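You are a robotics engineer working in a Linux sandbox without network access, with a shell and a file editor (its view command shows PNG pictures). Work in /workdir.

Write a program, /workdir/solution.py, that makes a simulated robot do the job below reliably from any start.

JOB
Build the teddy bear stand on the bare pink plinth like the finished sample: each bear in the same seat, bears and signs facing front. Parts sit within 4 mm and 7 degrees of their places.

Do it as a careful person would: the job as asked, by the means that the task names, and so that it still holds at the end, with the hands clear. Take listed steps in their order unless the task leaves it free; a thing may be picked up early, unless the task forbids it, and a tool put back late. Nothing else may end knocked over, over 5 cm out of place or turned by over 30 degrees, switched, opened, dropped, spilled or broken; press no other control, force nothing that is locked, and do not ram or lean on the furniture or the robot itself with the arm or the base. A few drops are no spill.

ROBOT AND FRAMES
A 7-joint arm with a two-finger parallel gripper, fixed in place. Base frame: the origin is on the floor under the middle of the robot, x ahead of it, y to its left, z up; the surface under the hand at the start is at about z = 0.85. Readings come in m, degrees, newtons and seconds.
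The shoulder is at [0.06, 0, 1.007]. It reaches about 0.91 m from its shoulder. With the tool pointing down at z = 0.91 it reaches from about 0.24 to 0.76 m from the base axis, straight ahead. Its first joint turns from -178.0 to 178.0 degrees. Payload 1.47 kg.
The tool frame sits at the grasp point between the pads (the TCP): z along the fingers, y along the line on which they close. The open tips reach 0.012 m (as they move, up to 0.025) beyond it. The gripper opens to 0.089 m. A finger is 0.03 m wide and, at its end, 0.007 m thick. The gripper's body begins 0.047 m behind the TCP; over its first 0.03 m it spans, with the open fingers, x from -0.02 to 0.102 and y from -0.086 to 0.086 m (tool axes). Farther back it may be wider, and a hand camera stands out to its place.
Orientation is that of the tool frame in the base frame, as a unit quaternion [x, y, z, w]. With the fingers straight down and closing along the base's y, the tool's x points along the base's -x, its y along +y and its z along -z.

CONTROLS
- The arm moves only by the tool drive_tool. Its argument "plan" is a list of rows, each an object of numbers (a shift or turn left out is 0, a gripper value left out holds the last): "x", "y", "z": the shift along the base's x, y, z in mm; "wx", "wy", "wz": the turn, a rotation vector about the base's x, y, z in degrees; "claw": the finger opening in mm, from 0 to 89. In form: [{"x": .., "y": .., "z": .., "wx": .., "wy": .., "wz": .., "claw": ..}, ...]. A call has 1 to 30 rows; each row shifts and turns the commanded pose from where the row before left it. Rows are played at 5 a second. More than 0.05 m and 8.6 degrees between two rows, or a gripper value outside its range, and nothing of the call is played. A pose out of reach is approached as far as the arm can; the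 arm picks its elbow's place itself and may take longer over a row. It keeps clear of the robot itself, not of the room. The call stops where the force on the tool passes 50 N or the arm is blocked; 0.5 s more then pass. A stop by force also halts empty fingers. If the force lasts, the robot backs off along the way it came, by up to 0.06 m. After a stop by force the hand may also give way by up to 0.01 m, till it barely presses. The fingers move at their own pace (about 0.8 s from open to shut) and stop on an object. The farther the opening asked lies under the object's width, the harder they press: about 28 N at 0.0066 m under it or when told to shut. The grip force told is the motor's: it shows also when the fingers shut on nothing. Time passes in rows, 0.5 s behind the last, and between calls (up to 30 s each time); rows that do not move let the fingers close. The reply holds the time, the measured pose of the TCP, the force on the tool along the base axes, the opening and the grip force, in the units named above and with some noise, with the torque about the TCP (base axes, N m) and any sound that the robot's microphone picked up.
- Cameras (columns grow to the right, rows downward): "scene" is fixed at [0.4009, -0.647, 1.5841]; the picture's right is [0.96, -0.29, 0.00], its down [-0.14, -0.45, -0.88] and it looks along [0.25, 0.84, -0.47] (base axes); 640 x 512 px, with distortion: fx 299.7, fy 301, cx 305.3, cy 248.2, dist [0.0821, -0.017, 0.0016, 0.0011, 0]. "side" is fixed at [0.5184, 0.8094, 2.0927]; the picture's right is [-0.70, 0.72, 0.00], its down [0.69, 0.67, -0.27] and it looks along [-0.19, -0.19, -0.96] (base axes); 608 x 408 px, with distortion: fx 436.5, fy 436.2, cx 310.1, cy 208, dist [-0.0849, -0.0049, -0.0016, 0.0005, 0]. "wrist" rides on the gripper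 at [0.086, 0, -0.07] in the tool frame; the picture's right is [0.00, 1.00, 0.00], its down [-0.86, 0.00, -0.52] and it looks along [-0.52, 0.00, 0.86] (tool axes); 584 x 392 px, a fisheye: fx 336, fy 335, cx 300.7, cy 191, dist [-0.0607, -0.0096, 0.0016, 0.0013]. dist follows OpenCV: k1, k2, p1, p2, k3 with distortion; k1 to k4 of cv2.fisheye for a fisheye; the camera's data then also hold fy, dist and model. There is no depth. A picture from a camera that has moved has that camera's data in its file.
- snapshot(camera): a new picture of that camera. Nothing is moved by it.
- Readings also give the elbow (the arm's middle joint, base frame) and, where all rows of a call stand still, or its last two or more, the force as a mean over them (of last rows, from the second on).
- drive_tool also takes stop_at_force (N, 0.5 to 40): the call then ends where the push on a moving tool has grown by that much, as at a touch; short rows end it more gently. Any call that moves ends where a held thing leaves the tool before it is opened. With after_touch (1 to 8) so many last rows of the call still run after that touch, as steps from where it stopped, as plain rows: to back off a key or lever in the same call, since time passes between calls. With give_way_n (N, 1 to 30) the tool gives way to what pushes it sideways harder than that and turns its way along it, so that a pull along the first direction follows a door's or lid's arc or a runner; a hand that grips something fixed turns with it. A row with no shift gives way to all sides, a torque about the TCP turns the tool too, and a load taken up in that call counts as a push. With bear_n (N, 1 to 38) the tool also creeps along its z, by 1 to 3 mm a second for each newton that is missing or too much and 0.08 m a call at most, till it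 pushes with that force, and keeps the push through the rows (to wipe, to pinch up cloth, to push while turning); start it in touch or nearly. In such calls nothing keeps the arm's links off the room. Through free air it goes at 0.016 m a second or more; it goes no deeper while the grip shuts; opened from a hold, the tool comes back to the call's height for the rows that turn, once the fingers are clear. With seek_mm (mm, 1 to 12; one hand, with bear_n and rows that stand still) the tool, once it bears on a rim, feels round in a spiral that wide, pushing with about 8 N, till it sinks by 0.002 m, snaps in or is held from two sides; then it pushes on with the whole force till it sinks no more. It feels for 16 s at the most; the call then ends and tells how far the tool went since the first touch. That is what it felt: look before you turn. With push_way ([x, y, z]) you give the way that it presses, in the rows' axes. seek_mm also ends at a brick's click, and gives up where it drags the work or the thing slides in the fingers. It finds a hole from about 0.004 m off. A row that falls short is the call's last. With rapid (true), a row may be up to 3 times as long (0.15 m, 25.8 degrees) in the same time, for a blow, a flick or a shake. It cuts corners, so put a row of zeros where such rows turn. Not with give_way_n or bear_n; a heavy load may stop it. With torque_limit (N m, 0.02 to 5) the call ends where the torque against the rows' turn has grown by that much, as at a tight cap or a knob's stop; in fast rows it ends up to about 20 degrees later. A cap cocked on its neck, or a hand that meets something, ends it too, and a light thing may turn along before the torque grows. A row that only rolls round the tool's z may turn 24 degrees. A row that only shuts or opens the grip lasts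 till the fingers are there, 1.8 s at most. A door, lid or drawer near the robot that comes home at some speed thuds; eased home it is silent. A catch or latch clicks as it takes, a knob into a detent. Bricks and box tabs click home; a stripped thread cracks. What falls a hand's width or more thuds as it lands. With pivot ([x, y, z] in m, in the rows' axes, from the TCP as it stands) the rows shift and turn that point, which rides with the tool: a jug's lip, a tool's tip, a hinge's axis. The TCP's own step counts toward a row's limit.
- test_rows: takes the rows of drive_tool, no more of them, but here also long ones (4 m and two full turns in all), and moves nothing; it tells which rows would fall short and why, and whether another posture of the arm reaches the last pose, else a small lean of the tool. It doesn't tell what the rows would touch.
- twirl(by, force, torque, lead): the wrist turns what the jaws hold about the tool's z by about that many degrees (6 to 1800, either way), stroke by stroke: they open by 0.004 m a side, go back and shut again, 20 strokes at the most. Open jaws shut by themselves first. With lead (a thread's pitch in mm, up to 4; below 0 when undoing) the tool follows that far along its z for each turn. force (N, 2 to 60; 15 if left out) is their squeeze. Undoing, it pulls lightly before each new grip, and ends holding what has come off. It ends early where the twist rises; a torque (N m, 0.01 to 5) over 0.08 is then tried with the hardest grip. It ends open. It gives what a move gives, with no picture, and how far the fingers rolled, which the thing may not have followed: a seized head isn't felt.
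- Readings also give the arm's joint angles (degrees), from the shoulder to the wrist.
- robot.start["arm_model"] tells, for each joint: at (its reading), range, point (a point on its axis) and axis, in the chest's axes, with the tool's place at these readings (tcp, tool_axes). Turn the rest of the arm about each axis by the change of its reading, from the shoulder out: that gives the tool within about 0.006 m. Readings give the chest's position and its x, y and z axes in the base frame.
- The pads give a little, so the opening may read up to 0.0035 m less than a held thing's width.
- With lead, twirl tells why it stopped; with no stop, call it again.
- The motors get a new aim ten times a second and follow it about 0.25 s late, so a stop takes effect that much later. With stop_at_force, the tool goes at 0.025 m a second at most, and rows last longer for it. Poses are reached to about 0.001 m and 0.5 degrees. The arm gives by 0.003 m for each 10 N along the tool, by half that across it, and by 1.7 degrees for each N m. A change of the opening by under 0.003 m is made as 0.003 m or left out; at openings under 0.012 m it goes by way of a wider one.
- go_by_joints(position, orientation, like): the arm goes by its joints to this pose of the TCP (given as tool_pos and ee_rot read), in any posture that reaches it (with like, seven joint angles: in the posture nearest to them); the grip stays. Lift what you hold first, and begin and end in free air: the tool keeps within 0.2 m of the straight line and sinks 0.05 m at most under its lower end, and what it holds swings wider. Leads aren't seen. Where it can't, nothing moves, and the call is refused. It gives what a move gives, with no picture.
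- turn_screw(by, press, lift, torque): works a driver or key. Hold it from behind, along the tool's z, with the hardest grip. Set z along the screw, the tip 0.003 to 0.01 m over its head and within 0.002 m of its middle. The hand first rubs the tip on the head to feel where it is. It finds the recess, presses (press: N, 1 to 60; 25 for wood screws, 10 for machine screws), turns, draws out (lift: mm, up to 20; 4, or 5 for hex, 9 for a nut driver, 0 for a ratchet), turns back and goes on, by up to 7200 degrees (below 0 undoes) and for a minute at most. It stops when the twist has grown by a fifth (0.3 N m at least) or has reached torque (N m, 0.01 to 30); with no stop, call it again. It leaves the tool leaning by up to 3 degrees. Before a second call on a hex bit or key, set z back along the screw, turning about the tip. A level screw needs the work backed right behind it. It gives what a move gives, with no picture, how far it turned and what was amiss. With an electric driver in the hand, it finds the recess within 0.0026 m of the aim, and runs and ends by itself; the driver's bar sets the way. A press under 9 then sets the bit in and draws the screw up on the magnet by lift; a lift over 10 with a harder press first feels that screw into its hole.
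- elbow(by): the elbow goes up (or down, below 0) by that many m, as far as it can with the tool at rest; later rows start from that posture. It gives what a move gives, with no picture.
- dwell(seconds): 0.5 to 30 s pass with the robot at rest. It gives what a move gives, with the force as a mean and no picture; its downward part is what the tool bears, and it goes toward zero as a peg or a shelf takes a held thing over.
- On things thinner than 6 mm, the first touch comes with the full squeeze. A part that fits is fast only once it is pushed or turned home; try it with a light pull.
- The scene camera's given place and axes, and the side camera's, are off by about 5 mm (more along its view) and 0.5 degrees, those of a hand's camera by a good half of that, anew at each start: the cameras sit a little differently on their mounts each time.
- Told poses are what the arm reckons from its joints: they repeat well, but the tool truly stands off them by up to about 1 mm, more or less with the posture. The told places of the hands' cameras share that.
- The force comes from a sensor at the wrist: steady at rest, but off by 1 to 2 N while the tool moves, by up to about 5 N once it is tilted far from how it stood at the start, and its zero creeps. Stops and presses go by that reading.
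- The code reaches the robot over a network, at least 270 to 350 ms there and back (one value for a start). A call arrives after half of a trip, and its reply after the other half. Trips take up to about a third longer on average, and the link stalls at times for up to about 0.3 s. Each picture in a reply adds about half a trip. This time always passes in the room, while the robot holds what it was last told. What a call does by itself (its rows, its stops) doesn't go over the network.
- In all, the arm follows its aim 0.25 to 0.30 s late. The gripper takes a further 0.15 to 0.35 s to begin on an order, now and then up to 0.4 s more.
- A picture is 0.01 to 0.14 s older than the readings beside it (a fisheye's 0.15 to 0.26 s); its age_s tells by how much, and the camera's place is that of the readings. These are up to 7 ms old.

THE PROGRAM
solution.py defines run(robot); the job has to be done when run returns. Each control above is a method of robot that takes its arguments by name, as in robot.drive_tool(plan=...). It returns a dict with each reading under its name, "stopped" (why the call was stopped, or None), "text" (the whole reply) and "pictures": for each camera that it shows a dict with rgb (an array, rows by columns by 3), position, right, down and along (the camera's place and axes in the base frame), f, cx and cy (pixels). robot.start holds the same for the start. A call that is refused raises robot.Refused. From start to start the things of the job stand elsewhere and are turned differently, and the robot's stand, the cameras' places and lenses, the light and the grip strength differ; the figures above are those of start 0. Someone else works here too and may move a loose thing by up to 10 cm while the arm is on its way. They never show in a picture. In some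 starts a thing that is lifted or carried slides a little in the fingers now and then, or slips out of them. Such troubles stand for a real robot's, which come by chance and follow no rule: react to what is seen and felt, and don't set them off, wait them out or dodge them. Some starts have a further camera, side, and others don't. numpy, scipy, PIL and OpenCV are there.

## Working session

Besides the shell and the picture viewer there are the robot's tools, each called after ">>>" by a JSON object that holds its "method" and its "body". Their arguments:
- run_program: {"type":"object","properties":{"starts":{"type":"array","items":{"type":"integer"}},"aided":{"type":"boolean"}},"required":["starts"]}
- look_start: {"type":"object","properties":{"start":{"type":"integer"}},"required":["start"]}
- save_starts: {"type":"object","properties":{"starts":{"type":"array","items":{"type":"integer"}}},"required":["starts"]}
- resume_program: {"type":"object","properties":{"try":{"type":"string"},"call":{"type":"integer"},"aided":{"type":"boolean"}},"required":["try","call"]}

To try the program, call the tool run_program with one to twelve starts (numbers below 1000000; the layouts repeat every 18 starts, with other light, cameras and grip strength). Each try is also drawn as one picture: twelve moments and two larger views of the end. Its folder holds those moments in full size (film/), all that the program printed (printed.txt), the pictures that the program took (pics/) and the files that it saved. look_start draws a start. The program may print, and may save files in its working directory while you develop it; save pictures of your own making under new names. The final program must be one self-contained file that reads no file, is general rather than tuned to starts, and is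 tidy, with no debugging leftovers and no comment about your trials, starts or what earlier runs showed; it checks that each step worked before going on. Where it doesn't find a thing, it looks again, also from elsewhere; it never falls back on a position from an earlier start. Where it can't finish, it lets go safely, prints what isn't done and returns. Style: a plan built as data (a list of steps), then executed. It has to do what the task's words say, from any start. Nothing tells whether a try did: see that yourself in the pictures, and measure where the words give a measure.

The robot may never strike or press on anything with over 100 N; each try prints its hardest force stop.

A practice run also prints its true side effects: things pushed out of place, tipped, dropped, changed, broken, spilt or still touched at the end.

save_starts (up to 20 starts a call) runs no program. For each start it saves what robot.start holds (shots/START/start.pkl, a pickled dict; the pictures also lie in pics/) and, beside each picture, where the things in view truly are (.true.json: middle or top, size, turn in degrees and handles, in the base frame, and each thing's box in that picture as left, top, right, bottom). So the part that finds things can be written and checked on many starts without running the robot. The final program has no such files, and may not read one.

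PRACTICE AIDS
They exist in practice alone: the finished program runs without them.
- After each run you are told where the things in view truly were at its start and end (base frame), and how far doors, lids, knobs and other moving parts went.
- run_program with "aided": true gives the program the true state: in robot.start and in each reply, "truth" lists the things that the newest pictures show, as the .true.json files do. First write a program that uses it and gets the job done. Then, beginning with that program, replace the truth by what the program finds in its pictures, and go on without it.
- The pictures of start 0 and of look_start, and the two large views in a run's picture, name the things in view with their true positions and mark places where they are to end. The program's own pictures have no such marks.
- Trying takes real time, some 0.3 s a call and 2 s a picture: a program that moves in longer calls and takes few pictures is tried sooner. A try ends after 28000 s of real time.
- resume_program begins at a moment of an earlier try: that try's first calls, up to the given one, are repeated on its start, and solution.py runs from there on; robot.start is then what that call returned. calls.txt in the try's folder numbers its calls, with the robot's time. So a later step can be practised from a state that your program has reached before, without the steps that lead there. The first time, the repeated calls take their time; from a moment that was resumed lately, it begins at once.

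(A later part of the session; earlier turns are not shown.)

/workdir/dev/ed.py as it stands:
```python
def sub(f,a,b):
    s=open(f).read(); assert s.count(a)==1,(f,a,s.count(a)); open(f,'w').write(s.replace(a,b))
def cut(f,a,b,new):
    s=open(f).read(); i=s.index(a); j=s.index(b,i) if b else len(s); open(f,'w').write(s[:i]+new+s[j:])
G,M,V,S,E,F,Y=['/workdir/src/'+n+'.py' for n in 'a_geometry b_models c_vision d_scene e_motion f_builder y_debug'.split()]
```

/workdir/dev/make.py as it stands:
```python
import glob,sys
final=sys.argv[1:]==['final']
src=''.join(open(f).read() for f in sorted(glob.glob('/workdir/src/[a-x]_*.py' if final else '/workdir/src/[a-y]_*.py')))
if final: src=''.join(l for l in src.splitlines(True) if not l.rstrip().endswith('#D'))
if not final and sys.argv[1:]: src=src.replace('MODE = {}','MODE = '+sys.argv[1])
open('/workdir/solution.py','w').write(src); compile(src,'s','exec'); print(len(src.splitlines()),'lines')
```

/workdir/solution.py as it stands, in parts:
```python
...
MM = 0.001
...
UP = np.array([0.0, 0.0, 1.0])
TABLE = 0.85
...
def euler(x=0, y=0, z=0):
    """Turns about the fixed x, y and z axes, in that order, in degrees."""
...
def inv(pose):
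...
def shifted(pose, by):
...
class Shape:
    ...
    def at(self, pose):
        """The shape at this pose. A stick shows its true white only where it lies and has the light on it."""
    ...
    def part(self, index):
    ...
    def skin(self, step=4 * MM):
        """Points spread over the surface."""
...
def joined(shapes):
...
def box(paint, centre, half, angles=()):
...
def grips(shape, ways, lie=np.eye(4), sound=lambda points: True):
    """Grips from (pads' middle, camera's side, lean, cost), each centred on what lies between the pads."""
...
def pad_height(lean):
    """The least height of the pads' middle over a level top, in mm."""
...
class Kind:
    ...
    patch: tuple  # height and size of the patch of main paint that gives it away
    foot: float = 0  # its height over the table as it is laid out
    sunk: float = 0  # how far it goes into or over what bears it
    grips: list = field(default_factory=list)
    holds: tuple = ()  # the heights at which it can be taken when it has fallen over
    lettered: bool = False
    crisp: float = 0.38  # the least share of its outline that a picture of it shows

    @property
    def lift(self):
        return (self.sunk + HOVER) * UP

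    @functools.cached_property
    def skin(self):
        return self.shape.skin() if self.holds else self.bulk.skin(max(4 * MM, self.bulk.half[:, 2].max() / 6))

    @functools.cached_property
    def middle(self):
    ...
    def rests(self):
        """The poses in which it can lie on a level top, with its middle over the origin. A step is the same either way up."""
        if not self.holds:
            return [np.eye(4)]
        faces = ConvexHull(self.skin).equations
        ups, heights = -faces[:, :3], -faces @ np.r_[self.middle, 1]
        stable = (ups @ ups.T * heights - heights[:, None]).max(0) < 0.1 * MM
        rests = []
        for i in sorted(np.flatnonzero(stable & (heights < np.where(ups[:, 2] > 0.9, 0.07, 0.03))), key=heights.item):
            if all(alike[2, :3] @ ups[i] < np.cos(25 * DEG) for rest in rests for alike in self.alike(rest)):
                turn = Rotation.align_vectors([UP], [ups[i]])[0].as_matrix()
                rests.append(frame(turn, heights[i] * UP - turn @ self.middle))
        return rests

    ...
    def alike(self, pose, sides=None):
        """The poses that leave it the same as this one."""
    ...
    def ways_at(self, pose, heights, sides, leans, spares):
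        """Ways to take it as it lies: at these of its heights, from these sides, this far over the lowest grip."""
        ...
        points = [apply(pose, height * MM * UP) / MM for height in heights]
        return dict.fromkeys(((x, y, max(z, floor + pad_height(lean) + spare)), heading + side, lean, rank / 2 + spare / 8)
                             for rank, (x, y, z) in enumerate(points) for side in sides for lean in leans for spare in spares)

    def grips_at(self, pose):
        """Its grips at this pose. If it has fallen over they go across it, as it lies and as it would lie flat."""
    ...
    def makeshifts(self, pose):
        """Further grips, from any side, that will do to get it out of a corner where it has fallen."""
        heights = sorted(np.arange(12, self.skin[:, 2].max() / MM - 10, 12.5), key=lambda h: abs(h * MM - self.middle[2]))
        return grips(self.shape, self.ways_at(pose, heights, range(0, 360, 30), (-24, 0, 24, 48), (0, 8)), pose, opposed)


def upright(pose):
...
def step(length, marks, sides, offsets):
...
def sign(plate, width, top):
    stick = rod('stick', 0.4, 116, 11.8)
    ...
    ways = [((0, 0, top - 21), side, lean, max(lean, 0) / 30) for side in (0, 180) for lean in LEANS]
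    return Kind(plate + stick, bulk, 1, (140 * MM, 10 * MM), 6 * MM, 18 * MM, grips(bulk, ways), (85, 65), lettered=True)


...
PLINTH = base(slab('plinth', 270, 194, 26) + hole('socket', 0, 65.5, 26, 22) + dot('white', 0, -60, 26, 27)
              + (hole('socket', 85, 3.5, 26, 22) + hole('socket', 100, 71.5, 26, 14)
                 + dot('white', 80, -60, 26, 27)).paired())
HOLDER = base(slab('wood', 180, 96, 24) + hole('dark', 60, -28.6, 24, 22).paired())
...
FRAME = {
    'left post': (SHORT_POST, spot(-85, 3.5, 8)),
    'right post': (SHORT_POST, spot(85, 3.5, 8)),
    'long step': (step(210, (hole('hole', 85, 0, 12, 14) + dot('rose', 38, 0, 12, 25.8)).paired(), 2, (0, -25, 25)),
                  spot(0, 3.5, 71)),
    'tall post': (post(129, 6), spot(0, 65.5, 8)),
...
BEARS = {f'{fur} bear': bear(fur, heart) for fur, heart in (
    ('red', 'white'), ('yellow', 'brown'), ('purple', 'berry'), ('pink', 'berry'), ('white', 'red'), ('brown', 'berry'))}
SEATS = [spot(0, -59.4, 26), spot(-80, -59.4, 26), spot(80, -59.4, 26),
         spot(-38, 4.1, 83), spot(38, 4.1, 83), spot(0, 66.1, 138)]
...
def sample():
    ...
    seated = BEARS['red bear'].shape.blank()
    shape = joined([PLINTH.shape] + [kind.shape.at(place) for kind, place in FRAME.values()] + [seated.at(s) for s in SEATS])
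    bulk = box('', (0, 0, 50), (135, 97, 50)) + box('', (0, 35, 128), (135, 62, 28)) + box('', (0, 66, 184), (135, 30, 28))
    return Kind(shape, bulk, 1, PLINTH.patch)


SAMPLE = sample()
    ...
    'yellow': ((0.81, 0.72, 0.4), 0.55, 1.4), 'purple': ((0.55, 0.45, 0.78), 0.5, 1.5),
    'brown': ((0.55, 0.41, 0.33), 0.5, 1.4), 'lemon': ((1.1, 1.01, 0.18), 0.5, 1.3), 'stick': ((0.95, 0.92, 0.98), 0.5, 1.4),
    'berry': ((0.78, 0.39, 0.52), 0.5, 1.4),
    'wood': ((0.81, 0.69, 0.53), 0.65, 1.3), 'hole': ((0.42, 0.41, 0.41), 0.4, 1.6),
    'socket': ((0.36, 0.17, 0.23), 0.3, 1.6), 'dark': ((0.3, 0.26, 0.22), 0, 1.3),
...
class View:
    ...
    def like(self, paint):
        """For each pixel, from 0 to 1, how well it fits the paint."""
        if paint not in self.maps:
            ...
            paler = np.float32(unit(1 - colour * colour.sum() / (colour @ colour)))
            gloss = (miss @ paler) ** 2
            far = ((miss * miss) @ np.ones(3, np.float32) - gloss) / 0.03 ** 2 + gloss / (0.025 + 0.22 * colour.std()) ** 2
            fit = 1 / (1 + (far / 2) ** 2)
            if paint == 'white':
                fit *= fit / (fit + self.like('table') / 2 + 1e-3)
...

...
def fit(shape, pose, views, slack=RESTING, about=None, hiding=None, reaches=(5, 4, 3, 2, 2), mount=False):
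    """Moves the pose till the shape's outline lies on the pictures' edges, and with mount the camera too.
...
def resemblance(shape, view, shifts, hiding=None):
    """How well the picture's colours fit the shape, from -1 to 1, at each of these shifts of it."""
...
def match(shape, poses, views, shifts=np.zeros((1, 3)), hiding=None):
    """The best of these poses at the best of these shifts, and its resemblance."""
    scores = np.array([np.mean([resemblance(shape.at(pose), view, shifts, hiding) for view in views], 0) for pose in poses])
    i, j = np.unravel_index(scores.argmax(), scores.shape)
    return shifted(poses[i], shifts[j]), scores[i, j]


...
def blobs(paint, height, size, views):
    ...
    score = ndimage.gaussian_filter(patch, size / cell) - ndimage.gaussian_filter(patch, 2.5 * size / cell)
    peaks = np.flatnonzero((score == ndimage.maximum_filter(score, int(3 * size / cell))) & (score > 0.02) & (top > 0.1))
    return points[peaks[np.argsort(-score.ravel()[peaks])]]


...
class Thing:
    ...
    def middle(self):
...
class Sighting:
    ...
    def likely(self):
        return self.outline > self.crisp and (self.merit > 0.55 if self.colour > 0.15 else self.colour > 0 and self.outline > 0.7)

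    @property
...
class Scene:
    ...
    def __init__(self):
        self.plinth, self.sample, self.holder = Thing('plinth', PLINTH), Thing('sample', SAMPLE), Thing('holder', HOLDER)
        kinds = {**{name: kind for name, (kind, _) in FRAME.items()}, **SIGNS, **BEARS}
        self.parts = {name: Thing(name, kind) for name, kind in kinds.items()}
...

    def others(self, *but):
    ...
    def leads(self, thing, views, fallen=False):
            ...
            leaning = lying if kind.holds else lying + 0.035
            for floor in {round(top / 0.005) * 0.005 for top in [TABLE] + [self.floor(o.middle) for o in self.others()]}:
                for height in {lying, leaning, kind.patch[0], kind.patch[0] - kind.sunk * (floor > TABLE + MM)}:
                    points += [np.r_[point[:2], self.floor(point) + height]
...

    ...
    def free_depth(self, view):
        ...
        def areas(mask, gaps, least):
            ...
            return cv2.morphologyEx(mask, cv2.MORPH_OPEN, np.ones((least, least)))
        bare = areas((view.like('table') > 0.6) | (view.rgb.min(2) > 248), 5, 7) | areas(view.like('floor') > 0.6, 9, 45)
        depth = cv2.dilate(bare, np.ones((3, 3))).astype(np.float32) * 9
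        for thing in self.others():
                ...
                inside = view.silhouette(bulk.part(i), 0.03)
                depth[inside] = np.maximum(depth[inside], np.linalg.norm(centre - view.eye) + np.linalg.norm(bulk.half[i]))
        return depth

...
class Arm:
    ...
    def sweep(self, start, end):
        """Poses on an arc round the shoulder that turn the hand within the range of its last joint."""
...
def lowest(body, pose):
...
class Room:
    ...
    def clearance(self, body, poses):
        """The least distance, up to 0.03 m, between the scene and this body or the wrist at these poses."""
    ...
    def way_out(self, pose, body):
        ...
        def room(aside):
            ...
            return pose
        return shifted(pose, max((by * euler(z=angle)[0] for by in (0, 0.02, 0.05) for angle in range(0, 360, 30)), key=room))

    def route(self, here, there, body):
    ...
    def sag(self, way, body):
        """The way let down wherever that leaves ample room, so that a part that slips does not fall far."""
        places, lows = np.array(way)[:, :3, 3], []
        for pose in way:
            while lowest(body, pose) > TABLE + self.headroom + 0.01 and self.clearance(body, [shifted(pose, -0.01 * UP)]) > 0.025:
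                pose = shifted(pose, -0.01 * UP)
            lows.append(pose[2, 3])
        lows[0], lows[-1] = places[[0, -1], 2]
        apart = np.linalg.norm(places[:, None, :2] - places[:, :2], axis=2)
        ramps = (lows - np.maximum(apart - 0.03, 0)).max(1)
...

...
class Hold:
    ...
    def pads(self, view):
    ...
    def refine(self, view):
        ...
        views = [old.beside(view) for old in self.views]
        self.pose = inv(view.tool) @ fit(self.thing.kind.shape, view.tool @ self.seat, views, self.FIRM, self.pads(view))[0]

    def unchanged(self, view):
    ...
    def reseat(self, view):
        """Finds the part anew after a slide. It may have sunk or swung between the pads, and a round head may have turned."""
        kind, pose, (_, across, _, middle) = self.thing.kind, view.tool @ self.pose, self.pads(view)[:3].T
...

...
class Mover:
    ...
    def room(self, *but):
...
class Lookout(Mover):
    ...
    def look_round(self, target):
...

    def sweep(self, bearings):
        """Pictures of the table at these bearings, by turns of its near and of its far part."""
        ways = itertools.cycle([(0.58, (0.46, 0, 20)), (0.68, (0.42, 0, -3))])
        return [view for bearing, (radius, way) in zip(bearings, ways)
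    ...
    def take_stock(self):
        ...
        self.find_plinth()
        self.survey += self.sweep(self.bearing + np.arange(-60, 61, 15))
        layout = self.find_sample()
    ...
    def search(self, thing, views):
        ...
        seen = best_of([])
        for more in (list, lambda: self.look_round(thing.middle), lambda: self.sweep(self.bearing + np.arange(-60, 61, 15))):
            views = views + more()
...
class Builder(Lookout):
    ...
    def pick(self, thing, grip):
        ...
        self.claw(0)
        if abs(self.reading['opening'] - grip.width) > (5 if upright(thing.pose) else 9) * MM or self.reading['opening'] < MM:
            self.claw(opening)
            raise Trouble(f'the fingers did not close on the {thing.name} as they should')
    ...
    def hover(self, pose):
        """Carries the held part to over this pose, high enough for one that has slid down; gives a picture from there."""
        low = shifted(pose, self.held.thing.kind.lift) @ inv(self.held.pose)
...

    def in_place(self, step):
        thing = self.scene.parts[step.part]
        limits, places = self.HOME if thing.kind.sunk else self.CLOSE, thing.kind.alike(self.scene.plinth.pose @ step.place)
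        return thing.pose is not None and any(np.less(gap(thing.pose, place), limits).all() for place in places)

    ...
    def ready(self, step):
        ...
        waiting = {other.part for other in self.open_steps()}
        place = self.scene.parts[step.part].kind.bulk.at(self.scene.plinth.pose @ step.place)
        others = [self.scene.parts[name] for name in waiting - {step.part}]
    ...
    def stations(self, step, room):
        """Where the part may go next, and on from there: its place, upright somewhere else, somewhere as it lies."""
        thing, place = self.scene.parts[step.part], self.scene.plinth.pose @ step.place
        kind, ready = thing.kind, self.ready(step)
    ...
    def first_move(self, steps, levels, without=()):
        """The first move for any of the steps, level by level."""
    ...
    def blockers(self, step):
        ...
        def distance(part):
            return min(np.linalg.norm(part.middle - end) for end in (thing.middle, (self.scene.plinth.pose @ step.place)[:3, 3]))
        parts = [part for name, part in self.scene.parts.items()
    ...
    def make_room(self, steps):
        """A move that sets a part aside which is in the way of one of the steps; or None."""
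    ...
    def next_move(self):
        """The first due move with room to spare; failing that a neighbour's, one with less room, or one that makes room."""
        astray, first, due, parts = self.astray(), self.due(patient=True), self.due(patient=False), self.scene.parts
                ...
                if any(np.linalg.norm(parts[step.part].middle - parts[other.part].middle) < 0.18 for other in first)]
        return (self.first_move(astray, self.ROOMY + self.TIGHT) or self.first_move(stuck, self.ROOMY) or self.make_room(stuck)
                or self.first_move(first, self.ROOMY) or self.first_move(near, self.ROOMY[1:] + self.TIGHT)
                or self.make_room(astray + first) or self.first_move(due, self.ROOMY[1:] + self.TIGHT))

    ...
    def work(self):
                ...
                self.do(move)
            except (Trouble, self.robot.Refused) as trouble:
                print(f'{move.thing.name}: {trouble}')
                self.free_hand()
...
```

```bash
cd /workdir && python - <<'E'
exec(open('dev/ed.py').read())
sub(M,'''"""The poses in which it can lie on a level top, with its middle over the origin. A step is the same either way up."""''',
'''"""The poses in which it can lie on a level top, its middle over the origin. A step is alike either way up."""''')
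sub(M,'''        return dict.fromkeys(((x, y, max(z, floor + pad_height(lean) + spare)), heading + side, lean, rank / 2 + spare / 8)
                             for rank, (x, y, z) in enumerate(points) for side in sides for lean in leans for spare in spares)
''','''        return dict.fromkeys(
            ((x, y, max(z, floor + pad_height(lean) + spare)), heading + side, lean, rank / 2 + spare / 8)
            for (rank, (x, y, z)), side, lean, spare in itertools.product(enumerate(points), sides, leans, spares))
''')
sub(M,'''        heights = sorted(np.arange(12, self.skin[:, 2].max() / MM - 10, 12.5), key=lambda h: abs(h * MM - self.middle[2]))
        return grips(self.shape, self.ways_at(pose, heights, range(0, 360, 30), (-24, 0, 24, 48), (0, 8)), pose, opposed)
''','''        top, middle = self.skin[:, 2].max() / MM, self.middle[2] / MM
        heights = sorted(np.arange(12, top - 10, 12.5), key=lambda height: abs(height - middle))
        ways = self.ways_at(pose, heights, range(0, 360, 30), (-24, 0, 24, 48), (0, 8))
        return grips(self.shape, ways, pose, opposed)
''')
sub(M,'''6 * MM, 18 * MM, grips(bulk, ways), (85, 65), lettered=True)''','''6 * MM, 18 * MM, grips(bulk, ways), (85, 65),
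                lettered=True)''')
sub(M,'''    ('red', 'white'), ('yellow', 'brown'), ('purple', 'berry'), ('pink', 'berry'), ('white', 'red'), ('brown', 'berry'))}''',
'''    ('red', 'white'), ('yellow', 'brown'), ('purple', 'berry'),
    ('pink', 'berry'), ('white', 'red'), ('brown', 'berry'))}''')
sub(M,'''    shape = joined([PLINTH.shape] + [kind.shape.at(place) for kind, place in FRAME.values()] + [seated.at(s) for s in SEATS])
    bulk = box('', (0, 0, 50), (135, 97, 50)) + box('', (0, 35, 128), (135, 62, 28)) + box('', (0, 66, 184), (135, 30, 28))
''','''    shape = joined([PLINTH.shape] + [kind.shape.at(place) for kind, place in FRAME.values()]
                   + [seated.at(seat) for seat in SEATS])
    bulk = (box('', (0, 0, 50), (135, 97, 50)) + box('', (0, 35, 128), (135, 62, 28))
            + box('', (0, 66, 184), (135, 30, 28)))
''')
sub(V,'''    'brown': ((0.55, 0.41, 0.33), 0.5, 1.4), 'lemon': ((1.1, 1.01, 0.18), 0.5, 1.3), 'stick': ((0.95, 0.92, 0.98), 0.5, 1.4),
    'berry': ((0.78, 0.39, 0.52), 0.5, 1.4),
''','''    'brown': ((0.55, 0.41, 0.33), 0.5, 1.4), 'lemon': ((1.1, 1.01, 0.18), 0.5, 1.3),
    'stick': ((0.95, 0.92, 0.98), 0.5, 1.4), 'berry': ((0.78, 0.39, 0.52), 0.5, 1.4),
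''')
sub(V,'''            gloss = (miss @ paler) ** 2
            far = ((miss * miss) @ np.ones(3, np.float32) - gloss) / 0.03 ** 2 + gloss / (0.025 + 0.22 * colour.std()) ** 2
''','''            gloss = (miss @ paler) ** 2
            hue = (miss * miss) @ np.ones(3, np.float32) - gloss
            far = hue / 0.03 ** 2 + gloss / (0.025 + 0.22 * colour.std()) ** 2
''')
sub(V,'''    scores = np.array([np.mean([resemblance(shape.at(pose), view, shifts, hiding) for view in views], 0) for pose in poses])
''','''    scores = np.mean([[resemblance(shape.at(pose), view, shifts, hiding) for view in views] for pose in poses], axis=1)
''')
sub(V,'''    peaks = np.flatnonzero((score == ndimage.maximum_filter(score, int(3 * size / cell))) & (score > 0.02) & (top > 0.1))
''','''    highest = ndimage.maximum_filter(score, int(3 * size / cell))
    peaks = np.flatnonzero((score == highest) & (score > 0.02) & (top > 0.1))
''')
sub(S,'''        return self.outline > self.crisp and (self.merit > 0.55 if self.colour > 0.15 else self.colour > 0 and self.outline > 0.7)
''','''        enough = self.merit > 0.55 if self.colour > 0.15 else self.colour > 0 and self.outline > 0.7
        return enough and self.outline > self.crisp
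''')
sub(S,'''        self.plinth, self.sample, self.holder = Thing('plinth', PLINTH), Thing('sample', SAMPLE), Thing('holder', HOLDER)
''','''        self.plinth, self.sample = Thing('plinth', PLINTH), Thing('sample', SAMPLE)
        self.holder = Thing('holder', HOLDER)
''')
sub(S,'''            for floor in {round(top / 0.005) * 0.005 for top in [TABLE] + [self.floor(o.middle) for o in self.others()]}:
''','''            tops = [TABLE] + [self.floor(other.middle) for other in self.others()]
            for floor in {round(top / 0.005) * 0.005 for top in tops}:
''')
sub(S,'''        bare = areas((view.like('table') > 0.6) | (view.rgb.min(2) > 248), 5, 7) | areas(view.like('floor') > 0.6, 9, 45)
''','''        table = (view.like('table') > 0.6) | (view.rgb.min(2) > 248)
        bare = areas(table, 5, 7) | areas(view.like('floor') > 0.6, 9, 45)
''')
sub(S,'''                depth[inside] = np.maximum(depth[inside], np.linalg.norm(centre - view.eye) + np.linalg.norm(bulk.half[i]))
''','''                behind = np.linalg.norm(centre - view.eye) + np.linalg.norm(bulk.half[i])
                depth[inside] = np.maximum(depth[inside], behind)
''')
sub(E,'''        return shifted(pose, max((by * euler(z=angle)[0] for by in (0, 0.02, 0.05) for angle in range(0, 360, 30)), key=room))
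''','''        asides = [by * euler(z=angle)[0] for by in (0, 0.02, 0.05) for angle in range(0, 360, 30)]
        return shifted(pose, max(asides, key=room))
''')
sub(E,'''        places, lows = np.array(way)[:, :3, 3], []
        for pose in way:
            while lowest(body, pose) > TABLE + self.headroom + 0.01 and self.clearance(body, [shifted(pose, -0.01 * UP)]) > 0.025:
                pose = shifted(pose, -0.01 * UP)
            lows.append(pose[2, 3])
        lows[0], lows[-1] = places[[0, -1], 2]
''','''        def let_down(pose):
            lower = shifted(pose, -0.01 * UP)
            roomy = lowest(body, lower) > TABLE + self.headroom and self.clearance(body, [lower]) > 0.025
            return let_down(lower) if roomy else pose
        places = np.array(way)[:, :3, 3]
        lows = np.array([way[0], *map(let_down, way[1:-1]), way[-1]])[:, 2, 3]
''')
sub(F,'''        self.pose = inv(view.tool) @ fit(self.thing.kind.shape, view.tool @ self.seat, views, self.FIRM, self.pads(view))[0]
''','''        pose, _ = fit(self.thing.kind.shape, view.tool @ self.seat, views, self.FIRM, self.pads(view))
        self.pose = inv(view.tool) @ pose
''')
sub(F,'''"""Finds the part anew after a slide. It may have sunk or swung between the pads, and a round head may have turned."""''',
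'''"""Finds the part anew after a slide: it may have sunk or swung, and a round head may have turned."""''')
sub(F,'''    def sweep(self, bearings):
        """Pictures of the table at these bearings, by turns of its near and of its far part."""
''','''    def sweep(self, bearings):
        """Pictures of the table at these bearings, by turns of its near and of its far part."""
''')
sub(F,'''    @property
    def bearing(self):''','''    def look_over_table(self):
        return self.sweep(self.bearing + np.arange(-60, 61, 15))

    @property
    def bearing(self):''')
sub(F,'''        self.survey += self.sweep(self.bearing + np.arange(-60, 61, 15))''','''        self.survey += self.look_over_table()''')
sub(F,'''lambda: self.look_round(thing.middle), lambda: self.sweep(self.bearing + np.arange(-60, 61, 15))):''','''lambda: self.look_round(thing.middle), self.look_over_table):''')
sub(F,'''        if abs(self.reading['opening'] - grip.width) > (5 if upright(thing.pose) else 9) * MM or self.reading['opening'] < MM:
''','''        width = self.reading['opening']
        if width < MM or abs(width - grip.width) > (5 if upright(thing.pose) else 9) * MM:
''')
sub(F,'''"""Carries the held part to over this pose, high enough for one that has slid down; gives a picture from there."""''',
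'''"""Carries the held part to over this pose, high enough for one that has slid down, and looks at it there."""''')
sub(F,'''        limits, places = self.HOME if thing.kind.sunk else self.CLOSE, thing.kind.alike(self.scene.plinth.pose @ step.place)
''','''        limits, places = self.HOME if thing.kind.sunk else self.CLOSE, thing.kind.alike(self.goal(step))
''')
sub(F,'''    def in_place(self, step):''','''    def goal(self, step):
        return self.scene.plinth.pose @ step.place

    def in_place(self, step):''')
sub(F,'''kind.bulk.at(self.scene.plinth.pose @ step.place)''','''kind.bulk.at(self.goal(step))''')
sub(F,'''self.scene.parts[step.part], self.scene.plinth.pose @ step.place''','''self.scene.parts[step.part], self.goal(step)''')
sub(F,'''(thing.middle, (self.scene.plinth.pose @ step.place)[:3, 3]))''','''(thing.middle, self.goal(step)[:3, 3]))''')
sub(F,'''"""The first due move with room to spare; failing that a neighbour's, one with less room, or one that makes room."""''',
'''"""The first due move with room to spare; else a neighbour's, one with less room, or one that makes room."""''')
sub(F,'''        return (self.first_move(astray, self.ROOMY + self.TIGHT) or self.first_move(stuck, self.ROOMY) or self.make_room(stuck)
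''','''        return (self.first_move(astray, self.ROOMY + self.TIGHT)
                or self.first_move(stuck, self.ROOMY) or self.make_room(stuck)
''')
sub(F,'''        except (Trouble, self.robot.Refused) as trouble:
            print(f'Stopped: {trouble}')''','''        except Exception as trouble:  # whatever ends the work, the hand has to let go safely
            import traceback; traceback.print_exc(file=sys.stdout)  #D
            print(f'Stopped: {trouble}')''')
E
python dev/make.py final; awk 'length>120{print NR": "$0}' solution.py; grep -n "#" solution.py | grep -v "^[0-9]*:# ---" | cut -c1-150
```

```text
1942 lines
207:PAD = 15 * MM  # from a pad's middle to its sides and to its tip
228:# Millimetres, from the middle of each thing's foot; its front is towards -y.
232:    pose: np.ndarray  # of the TCP, in the part's frame
238:HOVER = 0.015  # how far a part is lifted clear of what bore it
270:    shape: Shape  # its first piece has its main paint
271:    bulk: Shape  # the boxes that others keep clear of
272:    sides: int  # how many turns about z leave it the same
273:    patch: tuple  # height and size of the patch of main paint that gives it away
274:    foot: float = 0  # its height over the table as it is laid out
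275:    sunk: float = 0  # how far it goes into or over what bears it
277:    holds: tuple = ()  # the heights at which it can be taken when it has fallen over
279:    crisp: float = 0.38  # the least share of its outline that a picture of it shows
449:# Colour relative to the table's, and the least and most of it that light and shade leave.
461:EVEN = 0.3  # a fit to a paint that speaks neither for nor against it
462:RESTING = np.array([10 * MM, 10 * MM, 0.3 * MM, 0.1 * DEG, 0.1 * DEG, 20 * DEG])  # how far a pose may be off
521:        self.shade = 0.45 if self.tool[2, 3] < TABLE + 0.25 else 1  # what a hand this low leaves of the light
745:    pose: np.ndarray = None  # None while it is lost or in the hand
746:    last: np.ndarray = None  # its pose when it was lost
747:    first: np.ndarray = None  # its pose at the start
748:    met: bool = True  # whether it has ever been found; if not, it is part of the clutter
761:    colour: float  # the resemblance
762:    outline: float  # the share of the outline that lies on edges
871:        self.clutter = np.zeros((0, 3))  # points on whatever else stands on the table
872:        self.bare = np.zeros((0, 3))  # points of the table where something can be set down
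1024:    MAST = np.array([-0.13, 0.17])  # the post on the robot's own stand
1094:APPROACH = 0.06  # the straight way in to a part
1114:    LEVEL = -np.cos(66 * DEG)  # how far the fingers may lean, as the upward part of their direction
1119:        self.headroom = 0.21 if lost else 0.09  # over the table, for loose things that are not where they were seen
1264:    origin: np.ndarray  # where the part was taken from
1265:    seat: np.ndarray  # its pose in the tool frame, as it was taken or last slid
1266:    pose: np.ndarray  # the same, as the pictures since then refine it
1267:    first: View  # a picture of it in that seat
1308:    SAFE = TABLE + 0.28  # for the TCP over everything
1408:        self.survey = []  # the overviews from before the work begins
1616:    place: np.ndarray  # on the plinth
1617:    needs: tuple = ()  # the parts that bear it
1618:    after: tuple = ()  # the parts that it would be in the way of
1641:    TRIES = 12  # for each step
1642:    ROOMY = [(6 * MM, False), (3 * MM, False), (3 * MM, True)]  # room round the hand, and whether any grip will do
1644:    CLOSE, HOME = (2.8 * MM, 4.5), (4 * MM, 7)  # how far a part may be seen off its place: loose, and felt to go home
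1646:            for angle in np.arange(count) * 360 / count]  # where to try a part that meets the rim of its hole
1651:        self.stuck = None  # the step for which other parts are being moved aside
1652:        self.taken = collections.defaultdict(list)  # for each part, the tool's poses in which it was to be taken
1654:    # ---- one part
1796:    # ---- what comes next
1911:    # ---- the whole
1934:        except Exception as trouble:  # whatever ends the work, the hand has to let go safely
```

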